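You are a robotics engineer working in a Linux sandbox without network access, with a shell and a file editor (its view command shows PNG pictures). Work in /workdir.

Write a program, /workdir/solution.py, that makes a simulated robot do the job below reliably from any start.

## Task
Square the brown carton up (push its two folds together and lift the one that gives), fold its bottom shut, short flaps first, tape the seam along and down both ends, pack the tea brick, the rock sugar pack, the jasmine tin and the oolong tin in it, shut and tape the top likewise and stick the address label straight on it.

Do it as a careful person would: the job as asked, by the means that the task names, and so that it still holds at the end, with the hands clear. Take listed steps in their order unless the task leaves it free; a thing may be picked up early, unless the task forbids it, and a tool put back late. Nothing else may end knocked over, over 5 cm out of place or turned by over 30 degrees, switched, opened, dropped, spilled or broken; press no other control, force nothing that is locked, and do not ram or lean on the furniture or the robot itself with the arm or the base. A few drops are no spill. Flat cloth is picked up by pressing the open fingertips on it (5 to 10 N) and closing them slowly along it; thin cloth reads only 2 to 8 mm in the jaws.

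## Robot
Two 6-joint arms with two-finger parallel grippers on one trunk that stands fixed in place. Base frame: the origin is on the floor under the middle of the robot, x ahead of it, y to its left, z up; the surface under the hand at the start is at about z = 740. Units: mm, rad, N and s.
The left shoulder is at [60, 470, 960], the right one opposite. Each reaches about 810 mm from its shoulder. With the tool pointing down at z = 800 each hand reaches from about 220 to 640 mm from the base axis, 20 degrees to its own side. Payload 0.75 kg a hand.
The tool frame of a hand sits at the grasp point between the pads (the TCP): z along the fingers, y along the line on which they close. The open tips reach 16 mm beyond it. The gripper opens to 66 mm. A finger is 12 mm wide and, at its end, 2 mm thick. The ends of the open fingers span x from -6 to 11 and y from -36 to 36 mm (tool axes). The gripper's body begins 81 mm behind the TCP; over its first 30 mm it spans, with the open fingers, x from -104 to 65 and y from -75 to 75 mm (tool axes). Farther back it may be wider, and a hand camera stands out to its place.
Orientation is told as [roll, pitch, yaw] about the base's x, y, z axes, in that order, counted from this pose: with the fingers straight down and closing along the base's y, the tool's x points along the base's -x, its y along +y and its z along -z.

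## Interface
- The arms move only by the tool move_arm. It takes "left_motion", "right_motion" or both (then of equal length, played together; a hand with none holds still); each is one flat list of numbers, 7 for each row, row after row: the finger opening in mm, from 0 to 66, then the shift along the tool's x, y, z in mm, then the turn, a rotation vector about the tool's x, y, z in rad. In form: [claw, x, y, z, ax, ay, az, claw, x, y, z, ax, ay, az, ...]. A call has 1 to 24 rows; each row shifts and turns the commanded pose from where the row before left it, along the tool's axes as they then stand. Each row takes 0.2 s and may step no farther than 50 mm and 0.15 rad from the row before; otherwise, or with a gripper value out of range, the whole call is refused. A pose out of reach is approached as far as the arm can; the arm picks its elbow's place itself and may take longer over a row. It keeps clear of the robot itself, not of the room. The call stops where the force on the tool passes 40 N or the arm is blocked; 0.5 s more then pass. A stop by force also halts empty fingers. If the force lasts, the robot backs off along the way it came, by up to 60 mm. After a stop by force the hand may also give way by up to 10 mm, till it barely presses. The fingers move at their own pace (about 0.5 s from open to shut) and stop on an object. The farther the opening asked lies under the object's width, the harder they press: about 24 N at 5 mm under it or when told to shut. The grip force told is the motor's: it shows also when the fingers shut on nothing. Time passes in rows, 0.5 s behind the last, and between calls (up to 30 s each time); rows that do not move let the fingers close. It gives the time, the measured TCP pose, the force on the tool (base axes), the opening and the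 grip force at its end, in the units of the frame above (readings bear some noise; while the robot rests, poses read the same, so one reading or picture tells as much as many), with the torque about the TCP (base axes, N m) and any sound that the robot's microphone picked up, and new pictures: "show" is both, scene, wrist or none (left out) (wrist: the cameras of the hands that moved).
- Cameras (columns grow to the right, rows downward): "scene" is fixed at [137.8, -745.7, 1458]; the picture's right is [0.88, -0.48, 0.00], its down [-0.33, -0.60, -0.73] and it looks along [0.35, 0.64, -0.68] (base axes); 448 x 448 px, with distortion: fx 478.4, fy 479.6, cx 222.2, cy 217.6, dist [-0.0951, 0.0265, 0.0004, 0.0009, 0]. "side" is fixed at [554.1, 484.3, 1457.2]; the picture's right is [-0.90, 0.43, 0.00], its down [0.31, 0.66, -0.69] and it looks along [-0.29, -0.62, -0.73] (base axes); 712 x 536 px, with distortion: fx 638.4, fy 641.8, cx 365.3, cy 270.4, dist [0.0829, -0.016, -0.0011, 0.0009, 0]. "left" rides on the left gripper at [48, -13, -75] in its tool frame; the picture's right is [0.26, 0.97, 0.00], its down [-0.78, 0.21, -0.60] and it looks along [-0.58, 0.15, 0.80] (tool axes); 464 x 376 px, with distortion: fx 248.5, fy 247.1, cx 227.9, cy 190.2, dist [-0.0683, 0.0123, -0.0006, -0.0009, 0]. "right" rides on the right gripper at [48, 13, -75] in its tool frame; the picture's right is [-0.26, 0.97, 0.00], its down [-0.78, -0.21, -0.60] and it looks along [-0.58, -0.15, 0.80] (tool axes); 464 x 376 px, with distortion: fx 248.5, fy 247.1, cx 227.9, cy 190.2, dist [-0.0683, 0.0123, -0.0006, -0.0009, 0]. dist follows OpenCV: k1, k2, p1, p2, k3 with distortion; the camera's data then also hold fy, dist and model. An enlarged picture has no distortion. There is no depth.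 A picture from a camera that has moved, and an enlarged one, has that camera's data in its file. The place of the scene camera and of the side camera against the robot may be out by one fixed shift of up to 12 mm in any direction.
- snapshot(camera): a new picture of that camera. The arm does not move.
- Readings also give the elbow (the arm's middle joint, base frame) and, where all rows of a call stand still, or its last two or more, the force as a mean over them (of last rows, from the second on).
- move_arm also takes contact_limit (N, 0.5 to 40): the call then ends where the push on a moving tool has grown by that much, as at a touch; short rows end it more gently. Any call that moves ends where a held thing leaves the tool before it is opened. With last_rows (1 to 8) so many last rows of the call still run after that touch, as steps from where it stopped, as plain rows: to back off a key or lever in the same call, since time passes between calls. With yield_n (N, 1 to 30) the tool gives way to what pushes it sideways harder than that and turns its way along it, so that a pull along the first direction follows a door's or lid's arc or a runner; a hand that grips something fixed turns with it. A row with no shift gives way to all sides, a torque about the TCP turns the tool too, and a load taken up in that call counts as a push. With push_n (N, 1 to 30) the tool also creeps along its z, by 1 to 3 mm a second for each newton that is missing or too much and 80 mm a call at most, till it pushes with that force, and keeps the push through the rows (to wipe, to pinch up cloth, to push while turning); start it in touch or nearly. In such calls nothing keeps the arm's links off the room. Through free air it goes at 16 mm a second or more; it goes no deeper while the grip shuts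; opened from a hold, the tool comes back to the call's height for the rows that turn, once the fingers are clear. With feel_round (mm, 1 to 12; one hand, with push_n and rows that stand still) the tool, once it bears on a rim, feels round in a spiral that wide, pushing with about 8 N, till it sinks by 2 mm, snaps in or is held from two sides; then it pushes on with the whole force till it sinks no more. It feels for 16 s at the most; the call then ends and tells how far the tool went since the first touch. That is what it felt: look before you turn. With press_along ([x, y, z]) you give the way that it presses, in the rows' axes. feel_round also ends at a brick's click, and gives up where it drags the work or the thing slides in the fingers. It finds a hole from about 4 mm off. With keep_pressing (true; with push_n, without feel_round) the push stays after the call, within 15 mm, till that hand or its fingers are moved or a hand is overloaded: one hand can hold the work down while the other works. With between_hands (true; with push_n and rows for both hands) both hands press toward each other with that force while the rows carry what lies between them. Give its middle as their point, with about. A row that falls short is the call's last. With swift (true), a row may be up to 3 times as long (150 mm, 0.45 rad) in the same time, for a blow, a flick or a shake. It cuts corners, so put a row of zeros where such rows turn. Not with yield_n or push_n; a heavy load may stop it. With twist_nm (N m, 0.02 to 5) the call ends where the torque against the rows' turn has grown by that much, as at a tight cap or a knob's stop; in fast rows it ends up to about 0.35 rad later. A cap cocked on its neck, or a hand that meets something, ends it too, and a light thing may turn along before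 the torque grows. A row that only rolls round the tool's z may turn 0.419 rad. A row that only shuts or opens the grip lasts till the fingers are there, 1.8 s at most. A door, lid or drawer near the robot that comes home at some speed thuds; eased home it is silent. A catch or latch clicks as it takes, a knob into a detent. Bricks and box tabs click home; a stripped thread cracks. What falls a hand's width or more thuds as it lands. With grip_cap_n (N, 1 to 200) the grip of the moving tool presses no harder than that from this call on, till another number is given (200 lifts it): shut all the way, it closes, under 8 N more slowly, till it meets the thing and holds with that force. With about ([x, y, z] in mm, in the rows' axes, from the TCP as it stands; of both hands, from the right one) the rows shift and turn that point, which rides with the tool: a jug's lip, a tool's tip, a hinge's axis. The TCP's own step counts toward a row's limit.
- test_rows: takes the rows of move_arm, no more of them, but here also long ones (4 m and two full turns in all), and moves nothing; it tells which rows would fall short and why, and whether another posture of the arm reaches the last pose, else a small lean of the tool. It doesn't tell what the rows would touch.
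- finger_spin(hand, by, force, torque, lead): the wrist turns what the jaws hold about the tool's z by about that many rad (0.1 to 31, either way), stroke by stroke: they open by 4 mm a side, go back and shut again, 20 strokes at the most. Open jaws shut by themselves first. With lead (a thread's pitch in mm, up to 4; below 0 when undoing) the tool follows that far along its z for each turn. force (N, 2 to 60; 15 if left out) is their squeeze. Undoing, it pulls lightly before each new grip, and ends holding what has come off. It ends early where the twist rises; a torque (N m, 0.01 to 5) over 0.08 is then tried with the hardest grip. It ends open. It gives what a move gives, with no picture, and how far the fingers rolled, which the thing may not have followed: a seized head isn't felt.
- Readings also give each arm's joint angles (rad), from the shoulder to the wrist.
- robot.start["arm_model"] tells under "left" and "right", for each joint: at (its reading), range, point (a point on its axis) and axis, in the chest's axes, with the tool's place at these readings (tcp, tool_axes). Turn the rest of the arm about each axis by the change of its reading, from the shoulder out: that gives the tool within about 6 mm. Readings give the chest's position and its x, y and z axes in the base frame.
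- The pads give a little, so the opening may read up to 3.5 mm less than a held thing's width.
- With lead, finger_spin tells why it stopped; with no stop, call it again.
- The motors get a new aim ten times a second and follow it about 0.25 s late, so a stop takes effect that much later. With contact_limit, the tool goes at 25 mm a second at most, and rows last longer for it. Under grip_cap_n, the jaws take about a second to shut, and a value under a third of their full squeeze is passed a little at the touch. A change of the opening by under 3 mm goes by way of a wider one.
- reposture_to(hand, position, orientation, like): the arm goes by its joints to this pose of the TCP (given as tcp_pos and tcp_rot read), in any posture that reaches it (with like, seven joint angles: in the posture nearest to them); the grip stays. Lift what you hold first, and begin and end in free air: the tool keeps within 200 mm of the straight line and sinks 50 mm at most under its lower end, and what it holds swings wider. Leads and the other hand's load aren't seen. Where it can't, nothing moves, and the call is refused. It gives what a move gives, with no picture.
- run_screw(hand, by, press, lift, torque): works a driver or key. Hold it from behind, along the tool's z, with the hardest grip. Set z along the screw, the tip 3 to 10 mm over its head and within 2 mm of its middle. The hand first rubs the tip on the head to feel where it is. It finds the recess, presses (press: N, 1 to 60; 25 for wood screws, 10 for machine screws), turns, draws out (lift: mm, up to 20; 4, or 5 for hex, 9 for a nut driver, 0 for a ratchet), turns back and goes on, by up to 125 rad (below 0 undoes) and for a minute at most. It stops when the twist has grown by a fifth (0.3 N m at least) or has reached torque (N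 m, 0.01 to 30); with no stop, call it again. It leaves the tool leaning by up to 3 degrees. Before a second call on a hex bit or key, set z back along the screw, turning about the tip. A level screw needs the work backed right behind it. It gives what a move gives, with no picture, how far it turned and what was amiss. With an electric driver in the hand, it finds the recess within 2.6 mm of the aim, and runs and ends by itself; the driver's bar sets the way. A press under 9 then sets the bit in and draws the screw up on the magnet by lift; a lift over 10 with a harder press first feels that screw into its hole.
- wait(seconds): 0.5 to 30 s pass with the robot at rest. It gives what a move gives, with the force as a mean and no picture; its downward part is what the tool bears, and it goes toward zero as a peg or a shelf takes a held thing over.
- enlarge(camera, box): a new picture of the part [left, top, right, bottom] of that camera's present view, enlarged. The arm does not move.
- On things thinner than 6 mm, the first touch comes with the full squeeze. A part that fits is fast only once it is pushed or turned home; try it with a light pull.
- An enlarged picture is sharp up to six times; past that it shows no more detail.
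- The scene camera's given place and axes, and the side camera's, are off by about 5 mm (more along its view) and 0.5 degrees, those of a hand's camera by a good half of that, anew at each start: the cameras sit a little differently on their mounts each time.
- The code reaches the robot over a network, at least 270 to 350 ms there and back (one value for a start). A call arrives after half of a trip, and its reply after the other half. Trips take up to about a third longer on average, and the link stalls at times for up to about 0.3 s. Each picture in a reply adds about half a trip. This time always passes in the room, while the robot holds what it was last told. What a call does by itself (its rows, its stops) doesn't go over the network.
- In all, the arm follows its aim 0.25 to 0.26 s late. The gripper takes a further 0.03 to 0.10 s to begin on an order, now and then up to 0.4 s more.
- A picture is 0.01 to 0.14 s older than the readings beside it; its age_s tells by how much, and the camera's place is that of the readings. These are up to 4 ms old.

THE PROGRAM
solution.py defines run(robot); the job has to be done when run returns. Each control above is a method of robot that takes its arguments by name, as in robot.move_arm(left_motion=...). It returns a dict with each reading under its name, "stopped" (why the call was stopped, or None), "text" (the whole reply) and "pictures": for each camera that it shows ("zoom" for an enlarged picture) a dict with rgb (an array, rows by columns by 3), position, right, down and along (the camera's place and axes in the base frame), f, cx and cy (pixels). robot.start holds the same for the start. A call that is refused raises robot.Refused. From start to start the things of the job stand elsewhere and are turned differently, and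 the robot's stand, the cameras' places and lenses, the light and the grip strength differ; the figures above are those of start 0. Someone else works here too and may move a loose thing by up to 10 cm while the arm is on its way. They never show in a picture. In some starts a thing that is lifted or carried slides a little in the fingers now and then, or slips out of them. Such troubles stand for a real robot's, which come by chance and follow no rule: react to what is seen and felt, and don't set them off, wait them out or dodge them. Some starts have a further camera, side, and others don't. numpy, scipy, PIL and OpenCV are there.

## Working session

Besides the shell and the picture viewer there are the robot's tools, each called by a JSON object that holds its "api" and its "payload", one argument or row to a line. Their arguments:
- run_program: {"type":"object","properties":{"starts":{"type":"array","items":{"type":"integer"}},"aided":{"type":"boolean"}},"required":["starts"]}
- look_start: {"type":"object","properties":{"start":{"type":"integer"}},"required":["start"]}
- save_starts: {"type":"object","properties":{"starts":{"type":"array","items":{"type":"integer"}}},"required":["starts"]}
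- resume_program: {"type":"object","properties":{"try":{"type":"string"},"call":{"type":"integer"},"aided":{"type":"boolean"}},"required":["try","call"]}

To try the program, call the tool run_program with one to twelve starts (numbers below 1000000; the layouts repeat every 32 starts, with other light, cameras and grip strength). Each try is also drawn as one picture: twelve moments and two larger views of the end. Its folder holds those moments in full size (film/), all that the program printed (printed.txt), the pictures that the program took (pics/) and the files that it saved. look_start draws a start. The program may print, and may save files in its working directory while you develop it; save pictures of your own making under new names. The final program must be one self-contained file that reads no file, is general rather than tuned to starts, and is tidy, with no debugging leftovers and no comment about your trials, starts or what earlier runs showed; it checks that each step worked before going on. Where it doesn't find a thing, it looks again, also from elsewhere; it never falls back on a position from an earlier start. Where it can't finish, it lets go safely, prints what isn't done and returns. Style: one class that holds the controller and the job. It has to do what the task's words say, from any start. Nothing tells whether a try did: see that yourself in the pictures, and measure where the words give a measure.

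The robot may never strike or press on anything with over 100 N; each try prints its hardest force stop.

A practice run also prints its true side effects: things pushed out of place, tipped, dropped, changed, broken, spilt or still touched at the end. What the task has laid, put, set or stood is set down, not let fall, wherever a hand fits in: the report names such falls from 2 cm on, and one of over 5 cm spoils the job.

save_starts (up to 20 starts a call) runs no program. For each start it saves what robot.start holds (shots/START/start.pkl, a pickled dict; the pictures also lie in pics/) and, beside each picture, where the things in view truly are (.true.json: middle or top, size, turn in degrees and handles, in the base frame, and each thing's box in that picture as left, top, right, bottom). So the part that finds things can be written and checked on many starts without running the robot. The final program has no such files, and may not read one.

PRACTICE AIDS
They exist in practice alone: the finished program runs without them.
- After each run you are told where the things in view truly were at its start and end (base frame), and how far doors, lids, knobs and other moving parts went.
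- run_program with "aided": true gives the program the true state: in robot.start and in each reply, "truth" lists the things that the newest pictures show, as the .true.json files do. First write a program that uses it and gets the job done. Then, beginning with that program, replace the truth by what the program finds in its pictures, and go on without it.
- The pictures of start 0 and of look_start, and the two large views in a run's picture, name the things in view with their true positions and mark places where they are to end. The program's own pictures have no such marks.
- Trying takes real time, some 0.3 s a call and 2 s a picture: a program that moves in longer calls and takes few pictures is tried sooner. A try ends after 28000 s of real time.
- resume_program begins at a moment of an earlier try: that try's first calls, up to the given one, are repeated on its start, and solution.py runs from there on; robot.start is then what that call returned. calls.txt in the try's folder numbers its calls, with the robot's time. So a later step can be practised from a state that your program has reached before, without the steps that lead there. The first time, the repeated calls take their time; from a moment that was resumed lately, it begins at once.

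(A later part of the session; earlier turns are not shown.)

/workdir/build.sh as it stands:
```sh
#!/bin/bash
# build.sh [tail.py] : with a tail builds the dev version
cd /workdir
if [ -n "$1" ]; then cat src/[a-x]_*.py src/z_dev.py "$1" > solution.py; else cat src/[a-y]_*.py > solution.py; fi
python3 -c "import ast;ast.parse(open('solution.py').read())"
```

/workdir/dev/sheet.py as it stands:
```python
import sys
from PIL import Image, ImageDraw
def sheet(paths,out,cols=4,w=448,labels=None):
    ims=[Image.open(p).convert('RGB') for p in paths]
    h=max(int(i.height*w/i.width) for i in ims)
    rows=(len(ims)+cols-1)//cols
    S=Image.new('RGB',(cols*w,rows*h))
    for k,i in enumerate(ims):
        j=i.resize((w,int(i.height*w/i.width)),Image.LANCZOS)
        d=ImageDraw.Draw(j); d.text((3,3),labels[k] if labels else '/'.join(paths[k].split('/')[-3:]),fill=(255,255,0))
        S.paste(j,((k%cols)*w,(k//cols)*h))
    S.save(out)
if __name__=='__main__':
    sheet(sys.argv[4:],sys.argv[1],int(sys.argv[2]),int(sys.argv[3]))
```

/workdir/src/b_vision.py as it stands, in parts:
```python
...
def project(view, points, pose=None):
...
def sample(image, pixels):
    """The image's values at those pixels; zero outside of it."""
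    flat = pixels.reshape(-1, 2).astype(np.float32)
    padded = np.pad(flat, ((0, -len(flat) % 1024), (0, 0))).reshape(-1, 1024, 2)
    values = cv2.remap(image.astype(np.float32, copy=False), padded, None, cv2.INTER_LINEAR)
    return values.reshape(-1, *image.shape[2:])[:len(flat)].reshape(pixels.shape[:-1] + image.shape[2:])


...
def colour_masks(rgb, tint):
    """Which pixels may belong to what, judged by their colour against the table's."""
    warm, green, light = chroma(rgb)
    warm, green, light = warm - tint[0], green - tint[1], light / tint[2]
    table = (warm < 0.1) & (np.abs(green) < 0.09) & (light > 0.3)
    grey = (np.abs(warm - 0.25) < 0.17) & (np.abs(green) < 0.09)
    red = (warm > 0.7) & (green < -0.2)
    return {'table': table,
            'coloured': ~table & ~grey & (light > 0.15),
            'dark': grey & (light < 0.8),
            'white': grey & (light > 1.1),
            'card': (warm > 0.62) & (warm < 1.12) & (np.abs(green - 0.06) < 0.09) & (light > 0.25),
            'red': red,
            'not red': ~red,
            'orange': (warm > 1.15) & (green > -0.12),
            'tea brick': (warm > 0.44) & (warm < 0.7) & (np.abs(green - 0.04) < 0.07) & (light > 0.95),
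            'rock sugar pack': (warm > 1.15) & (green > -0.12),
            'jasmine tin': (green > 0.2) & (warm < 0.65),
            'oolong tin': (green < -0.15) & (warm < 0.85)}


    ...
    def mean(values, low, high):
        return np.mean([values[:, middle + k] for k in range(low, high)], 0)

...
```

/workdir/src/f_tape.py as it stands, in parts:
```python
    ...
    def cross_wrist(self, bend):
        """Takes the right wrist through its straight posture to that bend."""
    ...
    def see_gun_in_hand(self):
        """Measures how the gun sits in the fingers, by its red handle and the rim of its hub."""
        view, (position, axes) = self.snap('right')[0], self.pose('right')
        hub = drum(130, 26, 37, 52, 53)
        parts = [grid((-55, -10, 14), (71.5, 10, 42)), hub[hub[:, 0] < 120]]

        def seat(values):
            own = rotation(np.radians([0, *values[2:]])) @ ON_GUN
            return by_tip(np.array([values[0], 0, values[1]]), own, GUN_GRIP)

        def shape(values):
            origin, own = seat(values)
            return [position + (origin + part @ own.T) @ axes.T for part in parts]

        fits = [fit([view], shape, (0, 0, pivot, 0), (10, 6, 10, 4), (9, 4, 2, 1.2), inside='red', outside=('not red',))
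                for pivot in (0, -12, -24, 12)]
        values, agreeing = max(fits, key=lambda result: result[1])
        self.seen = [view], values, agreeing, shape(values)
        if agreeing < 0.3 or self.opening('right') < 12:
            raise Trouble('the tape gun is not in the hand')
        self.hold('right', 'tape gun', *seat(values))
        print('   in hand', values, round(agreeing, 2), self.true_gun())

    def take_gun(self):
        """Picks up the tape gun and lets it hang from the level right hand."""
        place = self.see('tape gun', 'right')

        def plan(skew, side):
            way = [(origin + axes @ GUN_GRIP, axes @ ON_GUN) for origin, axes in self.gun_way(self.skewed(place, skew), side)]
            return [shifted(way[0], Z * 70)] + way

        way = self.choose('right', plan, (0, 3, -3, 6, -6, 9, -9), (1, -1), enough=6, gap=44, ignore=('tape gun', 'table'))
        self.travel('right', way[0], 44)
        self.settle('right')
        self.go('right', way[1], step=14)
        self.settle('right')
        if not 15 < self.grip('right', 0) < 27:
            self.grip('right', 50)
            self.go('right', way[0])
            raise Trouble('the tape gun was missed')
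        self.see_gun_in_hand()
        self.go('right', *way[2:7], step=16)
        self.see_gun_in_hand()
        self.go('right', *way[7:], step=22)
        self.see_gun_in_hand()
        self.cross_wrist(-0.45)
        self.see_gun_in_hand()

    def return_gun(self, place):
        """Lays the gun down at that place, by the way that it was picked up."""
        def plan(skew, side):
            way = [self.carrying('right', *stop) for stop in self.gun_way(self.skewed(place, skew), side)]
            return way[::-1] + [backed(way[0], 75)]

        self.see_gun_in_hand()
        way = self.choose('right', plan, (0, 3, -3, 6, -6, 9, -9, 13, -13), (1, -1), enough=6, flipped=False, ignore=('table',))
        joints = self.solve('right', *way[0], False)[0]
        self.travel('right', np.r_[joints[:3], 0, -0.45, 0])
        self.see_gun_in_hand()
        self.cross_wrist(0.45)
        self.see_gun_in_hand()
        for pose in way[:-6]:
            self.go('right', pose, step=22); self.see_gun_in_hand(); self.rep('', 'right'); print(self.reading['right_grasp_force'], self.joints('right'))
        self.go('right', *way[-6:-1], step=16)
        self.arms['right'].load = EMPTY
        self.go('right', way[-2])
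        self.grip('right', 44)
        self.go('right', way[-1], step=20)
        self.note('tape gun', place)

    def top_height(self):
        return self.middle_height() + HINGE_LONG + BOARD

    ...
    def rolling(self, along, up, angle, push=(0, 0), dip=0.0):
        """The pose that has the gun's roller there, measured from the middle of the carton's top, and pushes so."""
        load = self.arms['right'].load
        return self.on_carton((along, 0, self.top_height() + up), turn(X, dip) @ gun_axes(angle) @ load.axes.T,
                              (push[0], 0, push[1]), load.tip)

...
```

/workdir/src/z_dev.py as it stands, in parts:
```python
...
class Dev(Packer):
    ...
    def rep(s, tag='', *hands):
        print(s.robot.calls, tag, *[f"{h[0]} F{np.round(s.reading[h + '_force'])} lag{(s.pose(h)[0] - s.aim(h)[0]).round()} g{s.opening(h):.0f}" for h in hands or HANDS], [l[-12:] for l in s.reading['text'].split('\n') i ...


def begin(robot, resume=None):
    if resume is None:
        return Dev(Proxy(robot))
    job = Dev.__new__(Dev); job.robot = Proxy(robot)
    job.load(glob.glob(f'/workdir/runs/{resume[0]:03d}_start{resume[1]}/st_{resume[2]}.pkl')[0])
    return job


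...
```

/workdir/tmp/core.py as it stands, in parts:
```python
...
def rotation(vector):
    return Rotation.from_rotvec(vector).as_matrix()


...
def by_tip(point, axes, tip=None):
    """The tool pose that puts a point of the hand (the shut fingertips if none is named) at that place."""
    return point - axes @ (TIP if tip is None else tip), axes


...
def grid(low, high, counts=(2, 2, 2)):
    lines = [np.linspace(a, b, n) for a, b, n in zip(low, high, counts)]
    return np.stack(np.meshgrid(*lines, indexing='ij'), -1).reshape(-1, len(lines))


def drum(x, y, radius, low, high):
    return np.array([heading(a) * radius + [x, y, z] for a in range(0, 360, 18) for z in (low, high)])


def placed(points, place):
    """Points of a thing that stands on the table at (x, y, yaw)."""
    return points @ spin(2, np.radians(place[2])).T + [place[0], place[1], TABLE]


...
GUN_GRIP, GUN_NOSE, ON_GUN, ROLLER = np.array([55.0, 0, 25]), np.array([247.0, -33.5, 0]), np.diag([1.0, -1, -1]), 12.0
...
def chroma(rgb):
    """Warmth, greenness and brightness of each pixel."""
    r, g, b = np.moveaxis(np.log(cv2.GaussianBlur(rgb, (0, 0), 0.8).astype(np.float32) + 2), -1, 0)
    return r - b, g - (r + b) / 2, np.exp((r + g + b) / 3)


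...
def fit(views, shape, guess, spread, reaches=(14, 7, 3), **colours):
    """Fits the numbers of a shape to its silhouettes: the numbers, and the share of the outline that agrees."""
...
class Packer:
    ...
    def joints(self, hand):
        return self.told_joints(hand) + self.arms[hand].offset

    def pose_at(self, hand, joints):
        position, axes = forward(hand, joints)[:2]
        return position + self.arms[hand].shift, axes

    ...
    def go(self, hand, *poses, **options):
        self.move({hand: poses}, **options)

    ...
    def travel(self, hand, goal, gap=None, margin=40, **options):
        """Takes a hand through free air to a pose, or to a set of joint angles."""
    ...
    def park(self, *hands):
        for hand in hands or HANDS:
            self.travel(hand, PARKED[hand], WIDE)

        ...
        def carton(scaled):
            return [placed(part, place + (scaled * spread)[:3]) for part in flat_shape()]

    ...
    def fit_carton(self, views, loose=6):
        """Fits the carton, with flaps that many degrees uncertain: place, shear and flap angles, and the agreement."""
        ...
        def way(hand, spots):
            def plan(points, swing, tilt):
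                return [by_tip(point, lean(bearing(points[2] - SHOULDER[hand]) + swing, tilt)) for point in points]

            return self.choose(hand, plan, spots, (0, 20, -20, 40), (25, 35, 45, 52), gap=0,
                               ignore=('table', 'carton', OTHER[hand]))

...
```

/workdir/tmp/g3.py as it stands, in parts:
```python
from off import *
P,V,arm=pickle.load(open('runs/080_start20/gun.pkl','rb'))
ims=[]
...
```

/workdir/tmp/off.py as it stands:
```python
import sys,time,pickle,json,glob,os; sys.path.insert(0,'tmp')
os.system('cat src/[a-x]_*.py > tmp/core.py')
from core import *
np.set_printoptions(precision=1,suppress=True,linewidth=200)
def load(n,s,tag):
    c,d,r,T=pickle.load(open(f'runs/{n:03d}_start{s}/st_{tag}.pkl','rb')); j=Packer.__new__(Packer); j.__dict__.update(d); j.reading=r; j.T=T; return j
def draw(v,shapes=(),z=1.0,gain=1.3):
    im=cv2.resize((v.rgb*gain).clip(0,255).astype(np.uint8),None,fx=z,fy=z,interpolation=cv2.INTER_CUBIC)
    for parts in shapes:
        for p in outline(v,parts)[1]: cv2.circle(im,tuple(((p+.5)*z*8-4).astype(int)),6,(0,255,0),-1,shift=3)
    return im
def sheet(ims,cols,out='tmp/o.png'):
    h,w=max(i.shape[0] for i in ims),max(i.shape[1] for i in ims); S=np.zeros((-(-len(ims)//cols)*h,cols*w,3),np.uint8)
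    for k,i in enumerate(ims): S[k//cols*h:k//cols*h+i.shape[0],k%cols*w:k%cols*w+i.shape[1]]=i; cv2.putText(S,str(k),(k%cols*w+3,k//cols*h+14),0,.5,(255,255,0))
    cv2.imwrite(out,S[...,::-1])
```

```bash
cd /workdir; python3 - <<'E'
p='src/f_tape.py'; s=open(p).read()
s=s.replace("""        self.see_gun_in_hand()
        self.cross_wrist(0.45)
        self.see_gun_in_hand()
        for pose in way[:-6]:
            self.go('right', pose, step=22); self.see_gun_in_hand(); self.rep('', 'right'); print(self.reading['right_grasp_force'], self.joints('right'))
""","""        self.cross_wrist(0.45)
        self.go('right', *way[:-6], step=22)
""")
open(p,'w').write(s)
E
cat > tmp/run.py <<'E'

@guarded
def run(robot):
    j=begin(robot,(84,20,'taped'))
    j.park('left')
    for k in range(4):
        j.return_gun(j.gun_home); print(j.robot.T['red tape gun']['handles'], j.robot.calls); j.take_gun(); j.travel('right',j.rolling(0,150,180)[:2])
E
./build.sh tmp/run.py
```

```text
(no output)
```

{"api": "resume_program", "payload": {
  "try": "084_start20",
  "call": 234,
  "aided": true
}}

```text
start 20: the program ran to its end; ended at 722 s after 113 calls; force stops 0; side effects: parcel gun is still touched; picture: runs/086_start20/film.png
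truly, at the start (base frame, mm): tea brick middle [459.0, 28.0, 753.0], turned 38.0 degrees; brown carton inside top [494.0, -162.0, 823.0], turned -119.0 degrees; rock sugar pack middle [338.0, 165.0, 758.0], turned -128.0 degrees; jasmine tin middle [342.0, -2.0, 760.0], turned -118.0 degrees; oolong tin middle [432.0, 221.0, 760.0], turned 81.0 degrees; address label middle [606.0, 90.0, 815.0], turned -127.0 degrees; brown carton back bottom flap middle [376.0, -279.0, 751.0], turned to 0.0 degrees (shut 90.0, open 0.0); brown carton front bottom flap middle [453.0, -140.0, 742.0], turned to 0.0 degrees (shut 90.0, open 0.0); brown carton left bottom flap middle [471.0, -115.0, 748.0], turned to 0.0 degrees (shut 90.0, open 0.0); brown carton right bottom flap middle [364.0, -308.0, 745.0], turned to -0.0 degrees (shut 90.0, open 0.0); brown carton back wall middle [456.0, -324.0, 751.0], turned to 178.0 degrees (shut 90.0, open 0.0); brown carton left wall middle [548.0, -157.0, 748.0], turned to 2.0 degrees (shut 90.0, open 0.0); brown carton right wall middle [441.0, -350.0, 745.0], turned to 2.0 degrees (shut 90.0, open 0.0); brown carton back top flap middle [535.0, -368.0, 751.0], turned to 0.0 degrees (shut 90.0, open 0.0); brown carton front top flap middle [613.0, -228.0, 742.0], turned to 0.0 degrees (shut 90.0, open 0.0); brown carton left top flap middle [624.0, -200.0, 748.0], turned to 0.0 degrees (shut 90.0, open 0.0)
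truly, at the end (base frame, mm): brown carton middle [327.0, -205.0, 871.0], turned -72.0 degrees; tea brick middle [459.0, 28.0, 753.0], turned 38.0 degrees; brown carton inside top [405.0, -180.0, 916.0], turned -72.0 degrees; rock sugar pack middle [338.0, 165.0, 758.0], turned -128.0 degrees; jasmine tin middle [342.0, -2.0, 760.0], turned -118.0 degrees; oolong tin middle [432.0, 221.0, 760.0], turned 81.0 degrees; address label middle [606.0, 90.0, 815.0], turned -127.0 degrees; red tape gun middle [419.0, -221.0, 1213.0], turned 6.0 degrees; brown carton left bottom flap middle [383.0, -113.0, 918.0], turned to 89.9 degrees (shut 90.0, open 0.0); brown carton left wall middle [371.0, -74.0, 871.0], turned to 89.6 degrees (shut 90.0, open 0.0); brown carton back bottom flap middle [444.0, -168.0, 922.0], turned to 90.2 degrees (shut 90.0, open 0.0); brown carton front bottom flap middle [365.0, -192.0, 922.0], turned to 90.2 degrees (shut 90.0, open 0.0); brown carton right bottom flap middle [426.0, -248.0, 918.0], turned to 89.9 degrees (shut 90.0, open 0.0); brown carton back wall middle [483.0, -156.0, 871.0], turned to 90.4 degrees (shut 90.0, open 0.0); brown carton right wall middle [439.0, -287.0, 871.0], turned to 89.6 degrees (shut 90.0, open 0.0); brown carton left top flap middle [371.0, -74.0, 784.0], turned to 0.0 degrees (shut 90.0, open 0.0)
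truly, parts that move: brown carton back bottom flap turns from 90 (shut) to 0 (open) degrees: 0 at the start, 0 to 90.2 on the way, 90.2 at the end; brown carton front bottom flap turns from 90 (shut) to 0 (open) degrees: 0 at the start, 0 to 90.2 on the way, 90.2 at the end; brown carton left bottom flap turns from 90 (shut) to 0 (open) degrees: 0 at the start, 0 to 89.9 on the way, 89.9 at the end; brown carton right bottom flap turns from 90 (shut) to 0 (open) degrees: -0 at the start, -0 to 89.9 on the way, 89.9 at the end; brown carton back wall turns from 90 (shut) to 0 (open) degrees: 178 at the start, 90.4 to 178 on the way, 90.4 at the end; brown carton left wall turns from 90 (shut) to 0 (open) degrees: 2 at the start, 2 to 89.6 on the way, 89.6 at the end; brown carton right wall turns from 90 (shut) to 0 (open) degrees: 2 at the start, 2 to 89.6 on the way, 89.6 at the end; brown carton back top flap turns from 90 (shut) to 0 (open) degrees: 0 at the start, 0 to 1.4 on the way, 1.4 at the end
ue-held handle', array([6.5, 0.9, 1.6]), 'centre', array([ 5.2,  0.9, -0.4]), 'tilt', 42, 41)
   in hand [ 5.3 12.5  3.6  0.2] 0.89 ('true-held handle', array([6.5, 2.7, 0.4]), 'centre', array([6.7, 2.4, 0.2]), 'tilt', 42, 41)
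   in hand [ -1.5  -0.9 -11.1   0. ] 0.63 ('true-held handle', array([32.7, -5.2, -0.8]), 'centre', array([11.4,  0.9, -4.5]), 'tilt', 94, 108)
   in hand [6.1 9.3 5.9 0.6] 0.84 ('true-held handle', array([ 5.9,  2.8, -0.8]), 'centre', array([11. ,  2.8, -1. ]), 'tilt', 76, 73)
[[425.0, -592.0, 769.0]] 270
   in hand [ 0.2 -1.   0.7  0.4] 0.89 ('true-held handle', array([6.2, 0.7, 1.3]), 'centre', array([5.6, 0.7, 1. ]), 'tilt', 0, 0)
   in hand [ 1.2 -1.5 -0.6 -0.1] 0.5 ('true-held handle', array([6.2, 1.3, 1.4]), 'centre', array([ 4.7,  1. , -0.7]), 'tilt', 48, 46)
   in hand [ 3.3 -3.6 -2.4  0.9] 0.84 ('true-held handle', array([6.6, 2.4, 1.6]), 'centre', array([10.5,  0. , -1.9]), 'tilt', 50, 47)
   in hand [ 2.  -3.1 -3.4  0.7] 0.62 ('true-held handle', array([ 5.4,  3.1, -0.2]), 'centre', array([9.3, 0.9, 1.3]), 'tilt', 103, 100)
   in hand [ 2.2 -4.5 -3.1  0.9] 0.74 ('true-held handle', array([ 3.8,  2.7, -1.4]), 'centre', array([ 9.2,  2.6, -0.8]), 'tilt', 93, 90)
[[425.0, -588.0, 769.0]] 298
   in hand [-1.5  1.1  0.2  1.1] 0.9 ('true-held handle', array([ 5. ,  1.3, -0.3]), 'centre', array([ 5. ,  1. , -1.3]), 'tilt', 0, 1)
   in hand [ -7.    2.3 -17.4  -6.1] 0.53 ('true-held handle', array([ -4.7,   3.2, -10.3]), 'centre', array([19.2,  0.4,  2.3]), 'tilt', 46, 62)
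   in hand [ 0.1  1.5 -3.9  0.2] 0.9 ('true-held handle', array([6.4, 3.1, 1.3]), 'centre', array([7.7, 2.3, 0.1]), 'tilt', 50, 49)
   in hand [-0.6 -0.3 -3.   0.5] 0.65 ('true-held handle', array([5.9, 2.8, 0.4]), 'centre', array([10.3,  0.7,  2. ]), 'tilt', 102, 99)
   in hand [ 0.7 -0.  -2.6  0.4] 0.82 ('true-held handle', array([4.7, 2. , 0.3]), 'centre', array([ 9.4,  2.8, -0.2]), 'tilt', 92, 90)
[[425.0, -589.0, 769.0]] 330
   in hand [ 1.2  0.4  0.6 -0.2] 0.91 ('true-held handle', array([6.2, 1.5, 1.3]), 'centre', array([6.2, 1.4, 0.4]), 'tilt', 0, 1)
   in hand [ 1.6  1.1 -1.1 -0.3] 0.53 ('true-held handle', array([6.6, 0.9, 2.2]), 'centre', array([ 5. , -0.3,  0.1]), 'tilt', 47, 46)
   in hand [ 3.5  0.3 -5.3  0.3] 0.85 ('true-held handle', array([5.5, 2.9, 1.3]), 'centre', array([ 7.5,  1.8, -0.8]), 'tilt', 52, 50)
   in hand [ 3.6 -1.4 -4.8  0.7] 0.65 ('true-held handle', array([6. , 3.2, 0.4]), 'centre', array([10.1,  0.9,  1.4]), 'tilt', 104, 101)
```

```bash
cd /workdir; python3 dev/sheet.py tmp/o.png 3 460 $(ls runs/085*/pics/*.png | sort -V | tail -6)
```

```text
(no output)
```

View /workdir/tmp/o.png

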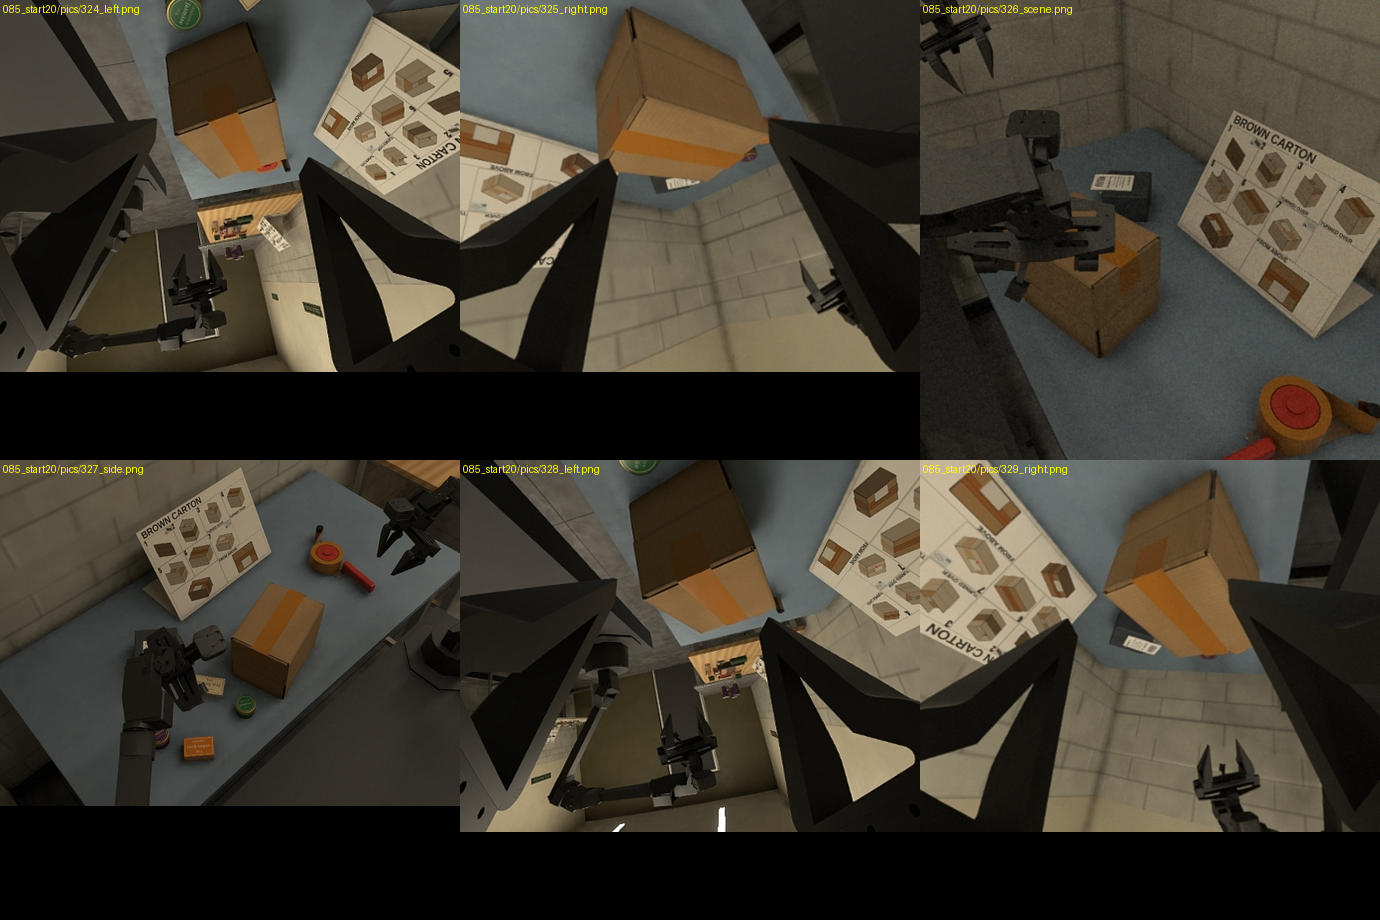

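```bash
cd /workdir; head -5 runs/086*/printed.txt | cut -c1-150; ls runs/086*/pics/*right.png | sort -V | tr '\n' ' '; python3 dev/sheet.py tmp/o.png 5 300 $(ls runs/086*/pics/*right.png | sort -V | head -20)
```

```text
   in hand [ 0.  -2.2 -0.8  1.1] 0.74 ('true-held handle', array([ 4.4,  1.7, -0.7]), 'centre', array([9.2, 2.7, 0.2]), 'tilt', 91, 88)
[[430.0, -590.0, 769.0]] 244
   in hand [-0.2  0.4  0.5 -0.3] 0.91 ('true-held handle', array([5.8, 0.7, 1.1]), 'centre', array([5.9, 1.3, 0.7]), 'tilt', 0, 0)
   in hand [ 4.9 12.6  3.9 -0.1] 0.62 ('true-held handle', array([6.5, 0.9, 1.6]), 'centre', array([ 5.2,  0.9, -0.4]), 'tilt', 42, 41)
   in hand [ 5.3 12.5  3.6  0.2] 0.89 ('true-held handle', array([6.5, 2.7, 0.4]), 'centre', array([6.7, 2.4, 0.2]), 'tilt', 42, 41)
runs/086_start20/pics/285_right.png runs/086_start20/pics/287_right.png runs/086_start20/pics/296_right.png runs/086_start20/pics/304_right.png runs/086_start20/pics/306_right.png runs/086_start20/pics/308_right.png runs/086_start20/pics/311_right.png runs/086_start20/pics/313_right.png runs/086_start20/pics/324_right.png runs/086_start20/pics/334_right.png runs/086_start20/pics/336_right.png runs/086_start20/pics/338_right.png runs/086_start20/pics/341_right.png runs/086_start20/pics/343_right.png runs/086_start20/pics/353_right.png runs/086_start20/pics/367_right.png runs/086_start20/pics/369_right.png runs/086_start20/pics/371_right.png runs/086_start20/pics/374_right.png runs/086_start20/pics/376_right.png runs/086_start20/pics/386_right.png runs/086_start20/pics/394_right.png runs/086_start20/pics/396_right.png runs/086_start20/pics/398_right.png runs/086_start20/pics/401_right.png 
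```

View /workdir/tmp/o.png

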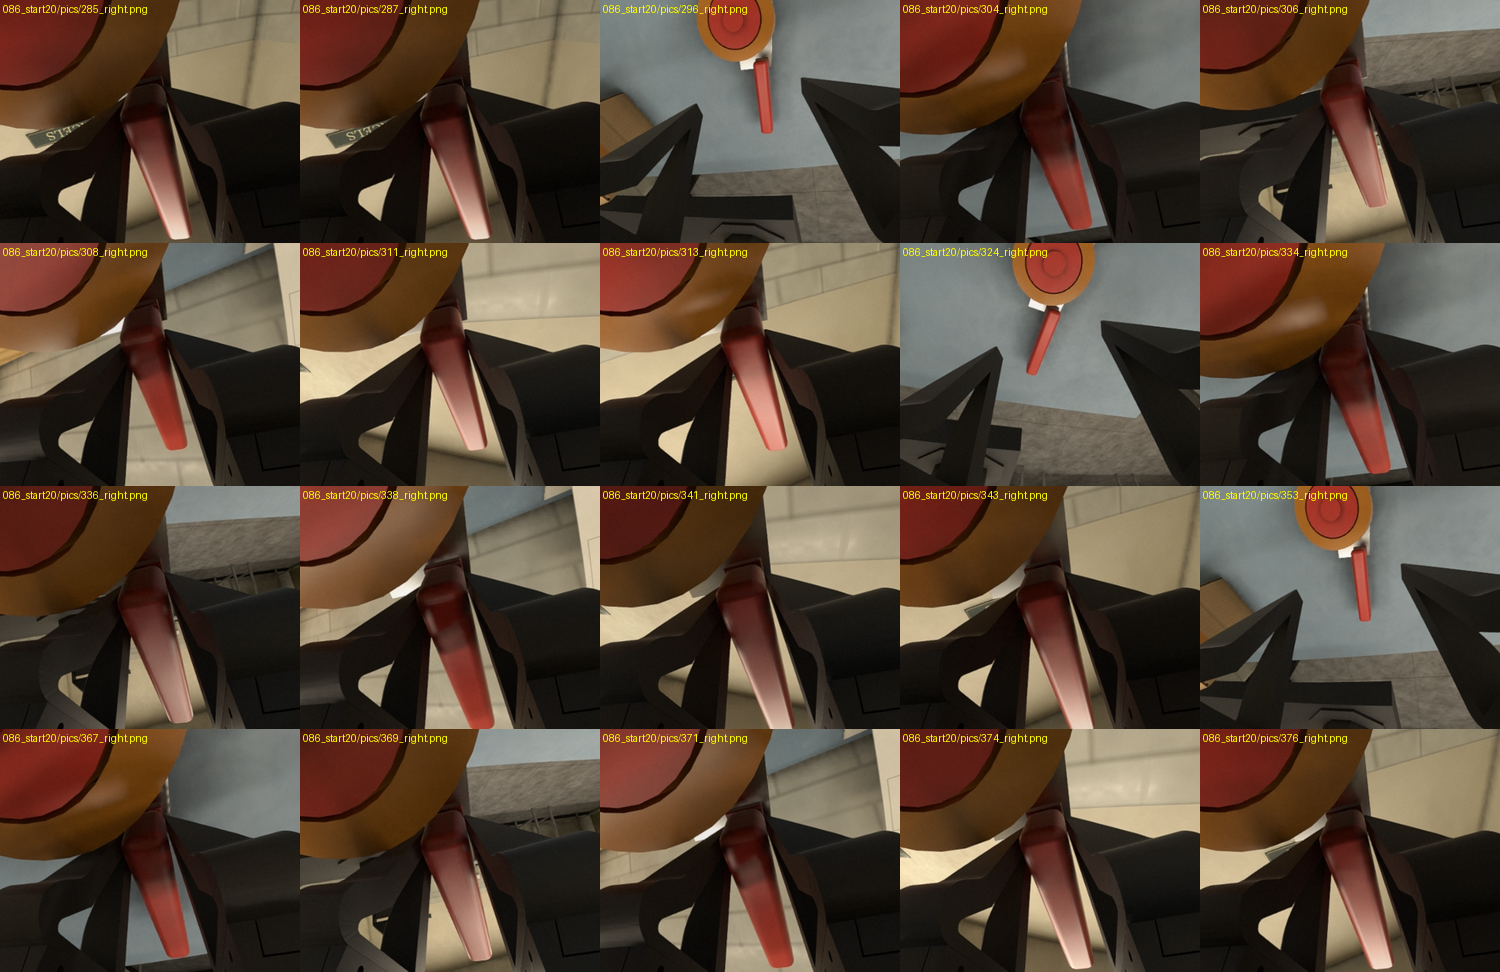

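```bash
cd /workdir; cat > tmp/g4.py <<'E'
from off import *
P,V,arm=pickle.load(open('runs/080_start20/gun.pkl','rb')); j=load(79,20,'shut'); tint=np.median(j.cameras['right'].tints,0)
v=V[4]; position,axes=j.pose_at('right',v.joints+arm.offset)
hub = drum(130, 26, 37, 52, 53)
parts = [grid((-55, -10, 14), (71.5, 10, 42)), hub[hub[:, 0] < 120]]
def shape(values):
    own = rotation(np.radians([0, *values[2:]])) @ ON_GUN
    o,a=by_tip(np.array([values[0], 0, values[1]]), own, GUN_GRIP)
    return [position + (o + part @ a.T) @ axes.T for part in parts]
ims=[]
for f in sorted(glob.glob('runs/086*/pics/*right.png'))+sorted(glob.glob('runs/082*/pics/*right.png'))[-1:]+sorted(glob.glob('runs/081*/pics/*right.png'))[-1:]:
    if int(f[-13:-10]) in (296,324,353,386): continue
    v.rgb=cv2.imread(f)[...,::-1].copy(); w,g,l=chroma(v.rgb); w-=tint[0]; g-=tint[1]
    red=(g<-0.11)&(w>0.3); v.masks={'red':red,'not red':~red}; t=time.time()
    fits=[fit([v],shape,(*s,0),(10,8,10,4),(9,4,2,1.2),inside='red',outside=('not red',)) for s in ((0,0,0),(0,12,0),(14,0,0),(0,0,-14),(12,10,0))]
    r,a=max(fits,key=lambda r:r[1]); print(f[-13:-10],r,round(a,2),[round(x[1],2) for x in fits],round(time.time()-t,1))
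    ims.append(cv2.resize(red.astype(np.uint8)[...,None].repeat(3,2)*255,None,fx=.4,fy=.4))
sheet(ims,8)
E
OMP_NUM_THREADS=1 python3 tmp/g4.py
```

```text
285 [-0.6  0.4 -0.7  0.6] 0.86 [np.float64(0.86), np.float64(0.86), np.float64(0.52), np.float64(0.86), np.float64(0.34)] 0.2
287 [-0.7  0.2 -0.9  0.5] 0.83 [np.float64(0.83), np.float64(0.83), np.float64(0.54), np.float64(0.83), np.float64(0.35)] 0.2
304 [-0.7  0.7 -0.1 -0.6] 0.86 [np.float64(0.86), np.float64(0.86), np.float64(0.6), np.float64(0.86), np.float64(0.59)] 0.2
306 [ 4.6 13.2  2.9 -0.3] 0.87 [np.float64(0.86), np.float64(0.86), np.float64(0.59), np.float64(0.87), np.float64(0.59)] 0.2
308 [ 5.2 12.6  3.4 -0.2] 0.86 [np.float64(0.86), np.float64(0.86), np.float64(0.86), np.float64(0.86), np.float64(0.86)] 0.2
311 [ 5.5 12.3  4.4 -0.1] 0.82 [np.float64(0.82), np.float64(0.82), np.float64(0.82), np.float64(0.82), np.float64(0.82)] 0.2
313 [ 5.  11.7  4.  -0.3] 0.84 [np.float64(0.84), np.float64(0.84), np.float64(0.61), np.float64(0.84), np.float64(0.62)] 0.2
334 [ 0.  -0.7  0.5  0.2] 0.86 [np.float64(0.86), np.float64(0.86), np.float64(0.59), np.float64(0.86), np.float64(0.59)] 0.2
336 [ 0.9 -1.1 -2.  -0.4] 0.84 [np.float64(0.83), np.float64(0.84), np.float64(0.6), np.float64(0.83), np.float64(0.6)] 0.1
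338 [ 2.2 -0.9 -4.6 -0.3] 0.88 [np.float64(0.88), np.float64(0.87), np.float64(0.6), np.float64(0.88), np.float64(0.88)] 0.1
341 [ 4.   1.8 -1.2 -0.1] 0.81 [np.float64(0.8), np.float64(0.81), np.float64(0.78), np.float64(0.8), np.float64(0.54)] 0.1
343 [ 2.3 -0.7 -5.  -0.3] 0.89 [np.float64(0.89), np.float64(0.89), np.float64(0.89), np.float64(0.89), np.float64(0.87)] 0.1
367 [-2.   2.8 -0.7  0.6] 0.88 [np.float64(0.88), np.float64(0.88), np.float64(0.58), np.float64(0.88), np.float64(0.59)] 0.1
369 [-1.5  2.5 -1.8 -0.5] 0.86 [np.float64(0.86), np.float64(0.86), np.float64(0.59), np.float64(0.86), np.float64(0.6)] 0.3
371 [-0.3  1.8 -4.3 -0.5] 0.92 [np.float64(0.92), np.float64(0.92), np.float64(0.63), np.float64(0.92), np.float64(0.62)] 0.3
374 [ 1.4  4.9 -1.1 -0.4] 0.79 [np.float64(0.78), np.float64(0.78), np.float64(0.78), np.float64(0.79), np.float64(0.58)] 0.3
376 [ 0.   2.3 -3.8 -0.3] 0.89 [np.float64(0.89), np.float64(0.87), np.float64(0.77), np.float64(0.88), np.float64(0.76)] 0.2
394 [ 0.9  1.  -0.1 -0.5] 0.85 [np.float64(0.85), np.float64(0.85), np.float64(0.61), np.float64(0.85), np.float64(0.6)] 0.1
396 [ 1.6  0.9 -2.2 -0.5] 0.83 [np.float64(0.83), np.float64(0.83), np.float64(0.58), np.float64(0.83), np.float64(0.59)] 0.1
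398 [ 3.6  1.4 -5.5 -0.1] 0.88 [np.float64(0.87), np.float64(0.87), np.float64(0.88), np.float64(0.88), np.float64(0.88)] 0.1
401 [ 4.4  3.1 -4.  -0.3] 0.85 [np.float64(0.85), np.float64(0.82), np.float64(0.8), np.float64(0.83), np.float64(0.82)] 0.2
280 [16.4  0.1 -4.8 -0.2] 0.91 [np.float64(0.63), np.float64(0.64), np.float64(0.91), np.float64(0.7), np.float64(0.89)] 0.2
275 [ 12.2  -1.8 -12.1 -35.7] 0.44 [np.float64(0.4), np.float64(0.05), np.float64(0.07), np.float64(0.44), np.float64(0.09)] 0.1
```

View /workdir/tmp/o.png

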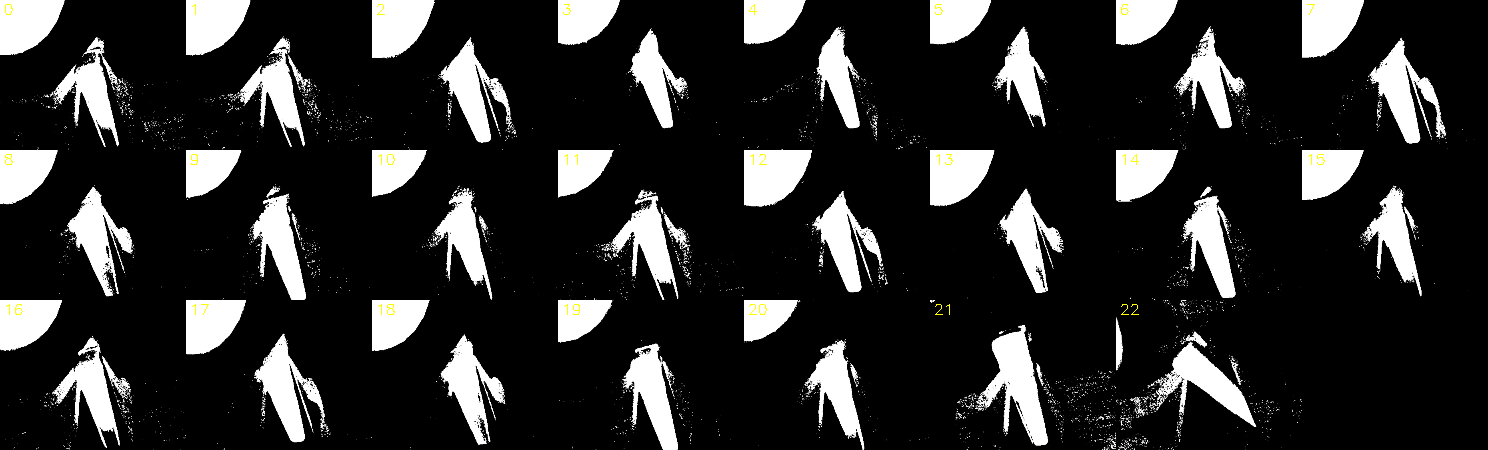

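```bash
cd /workdir; python3 - <<'E'
p='src/b_vision.py'; s=open(p).read()
s=s.replace("""    red = (warm > 0.7) & (green < -0.2)
""","""    pink = (warm > 0.3) & (green < -0.11)
""").replace("""            'red': red,
            'not red': ~red,
            'orange': (warm > 1.15) & (green > -0.12),
""","""            'red': (warm > 0.7) & (green < -0.2),
            'pink': pink,
            'not pink': ~pink,
""")
open(p,'w').write(s)
p='src/f_tape.py'; s=open(p).read()
s=s.replace("""        fits = [fit([view], shape, (0, 0, pivot, 0), (10, 6, 10, 4), (9, 4, 2, 1.2), inside='red', outside=('not red',))
                for pivot in (0, -12, -24, 12)]""","""        fits = [fit([view], shape, (*guess, 0), (10, 8, 10, 4), (9, 4, 2, 1.2), inside='pink', outside=('not pink',))
                for guess in ((0, 0, 0), (0, 12, 0), (14, 0, 0), (12, 10, 0), (28, 0, 0), (0, 0, -14))]""")
open(p,'w').write(s)
E
cat > tmp/g5.py <<'E'
from off import *
V=pickle.load(open('runs/085_start20/views.pkl','rb')); j=load(85,20,'returned')
j.carton.flaps=[90]*4
r,a=j.fit_carton(V,2); print(r,a); P=r[:3]; top=j.top_height()
s=np.arange(-200,200,.5); y=np.arange(-60,60,.5); S,Yy=np.meshgrid(s,y)
G=np.stack([np.clip(S,-113,113),Yy,top-np.maximum(abs(S)-113,0)],-1)
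ims=[]
for v in V:
    px=project(v,placed(G,P)); im=(sample(v.rgb,px)*1.4).clip(0,255).astype(np.uint8).copy()
    w=sample(chroma(v.rgb)[0],px); print(v.camera,(w[100:140].mean(0)-np.r_[w[20:50],w[190:220]].mean(0))[20::40].round(1))
    for t in (-173,-113,113,173): cv2.line(im,((t+200)*2,0),((t+200)*2,240),(0,255,0),1)
    ims.append(im)
sheet(ims,2)
E
OMP_NUM_THREADS=1 python3 tmp/g5.py
```

```text
[ 400.9 -179.8  107.8    0.5   89.7   90.3   88.7   88.5] 0.7323008849557522
left [0.3 0.4 0.6 0.6 0.2 0.6 0.6 0.6 0.7 0.7 0.7 0.7 0.7 0.7 0.7 0.5 0.4 0.4 0.5 0. ]
right [-0.   0.2  0.2  0.2  0.7  0.8  0.8  0.9  0.9  0.8  0.8  0.8  0.8  0.8  0.7  0.4  0.2 -0.4 -0.2 -0. ]
scene [ 0.   0.6  0.6  0.6  0.9  0.9 -0.2 -0.3 -0.  -0.   0.4 -0.2 -0.1  0.   0.1  0.   0.   0.1 -0.1  0. ]
side [0.3 0.7 0.8 0.8 0.9 0.8 0.8 0.9 0.8 0.9 0.9 0.8 0.9 0.9 0.9 0.7 0.4 0.4 0.3 0. ]
left [-0.   0.2  0.4  0.6  0.1  0.6  0.6  0.6  0.6  0.6  0.6  0.5  0.5  0.4  0.4  0.3  0.5  0.5  0.5 -0. ]
right [-0.   0.4  0.5  0.5  0.8  0.9  0.9  0.8  0.8  0.8  0.8  0.8  0.8  0.8  0.8  0.4  0.7 -0.  -0.3 -0.3]
```

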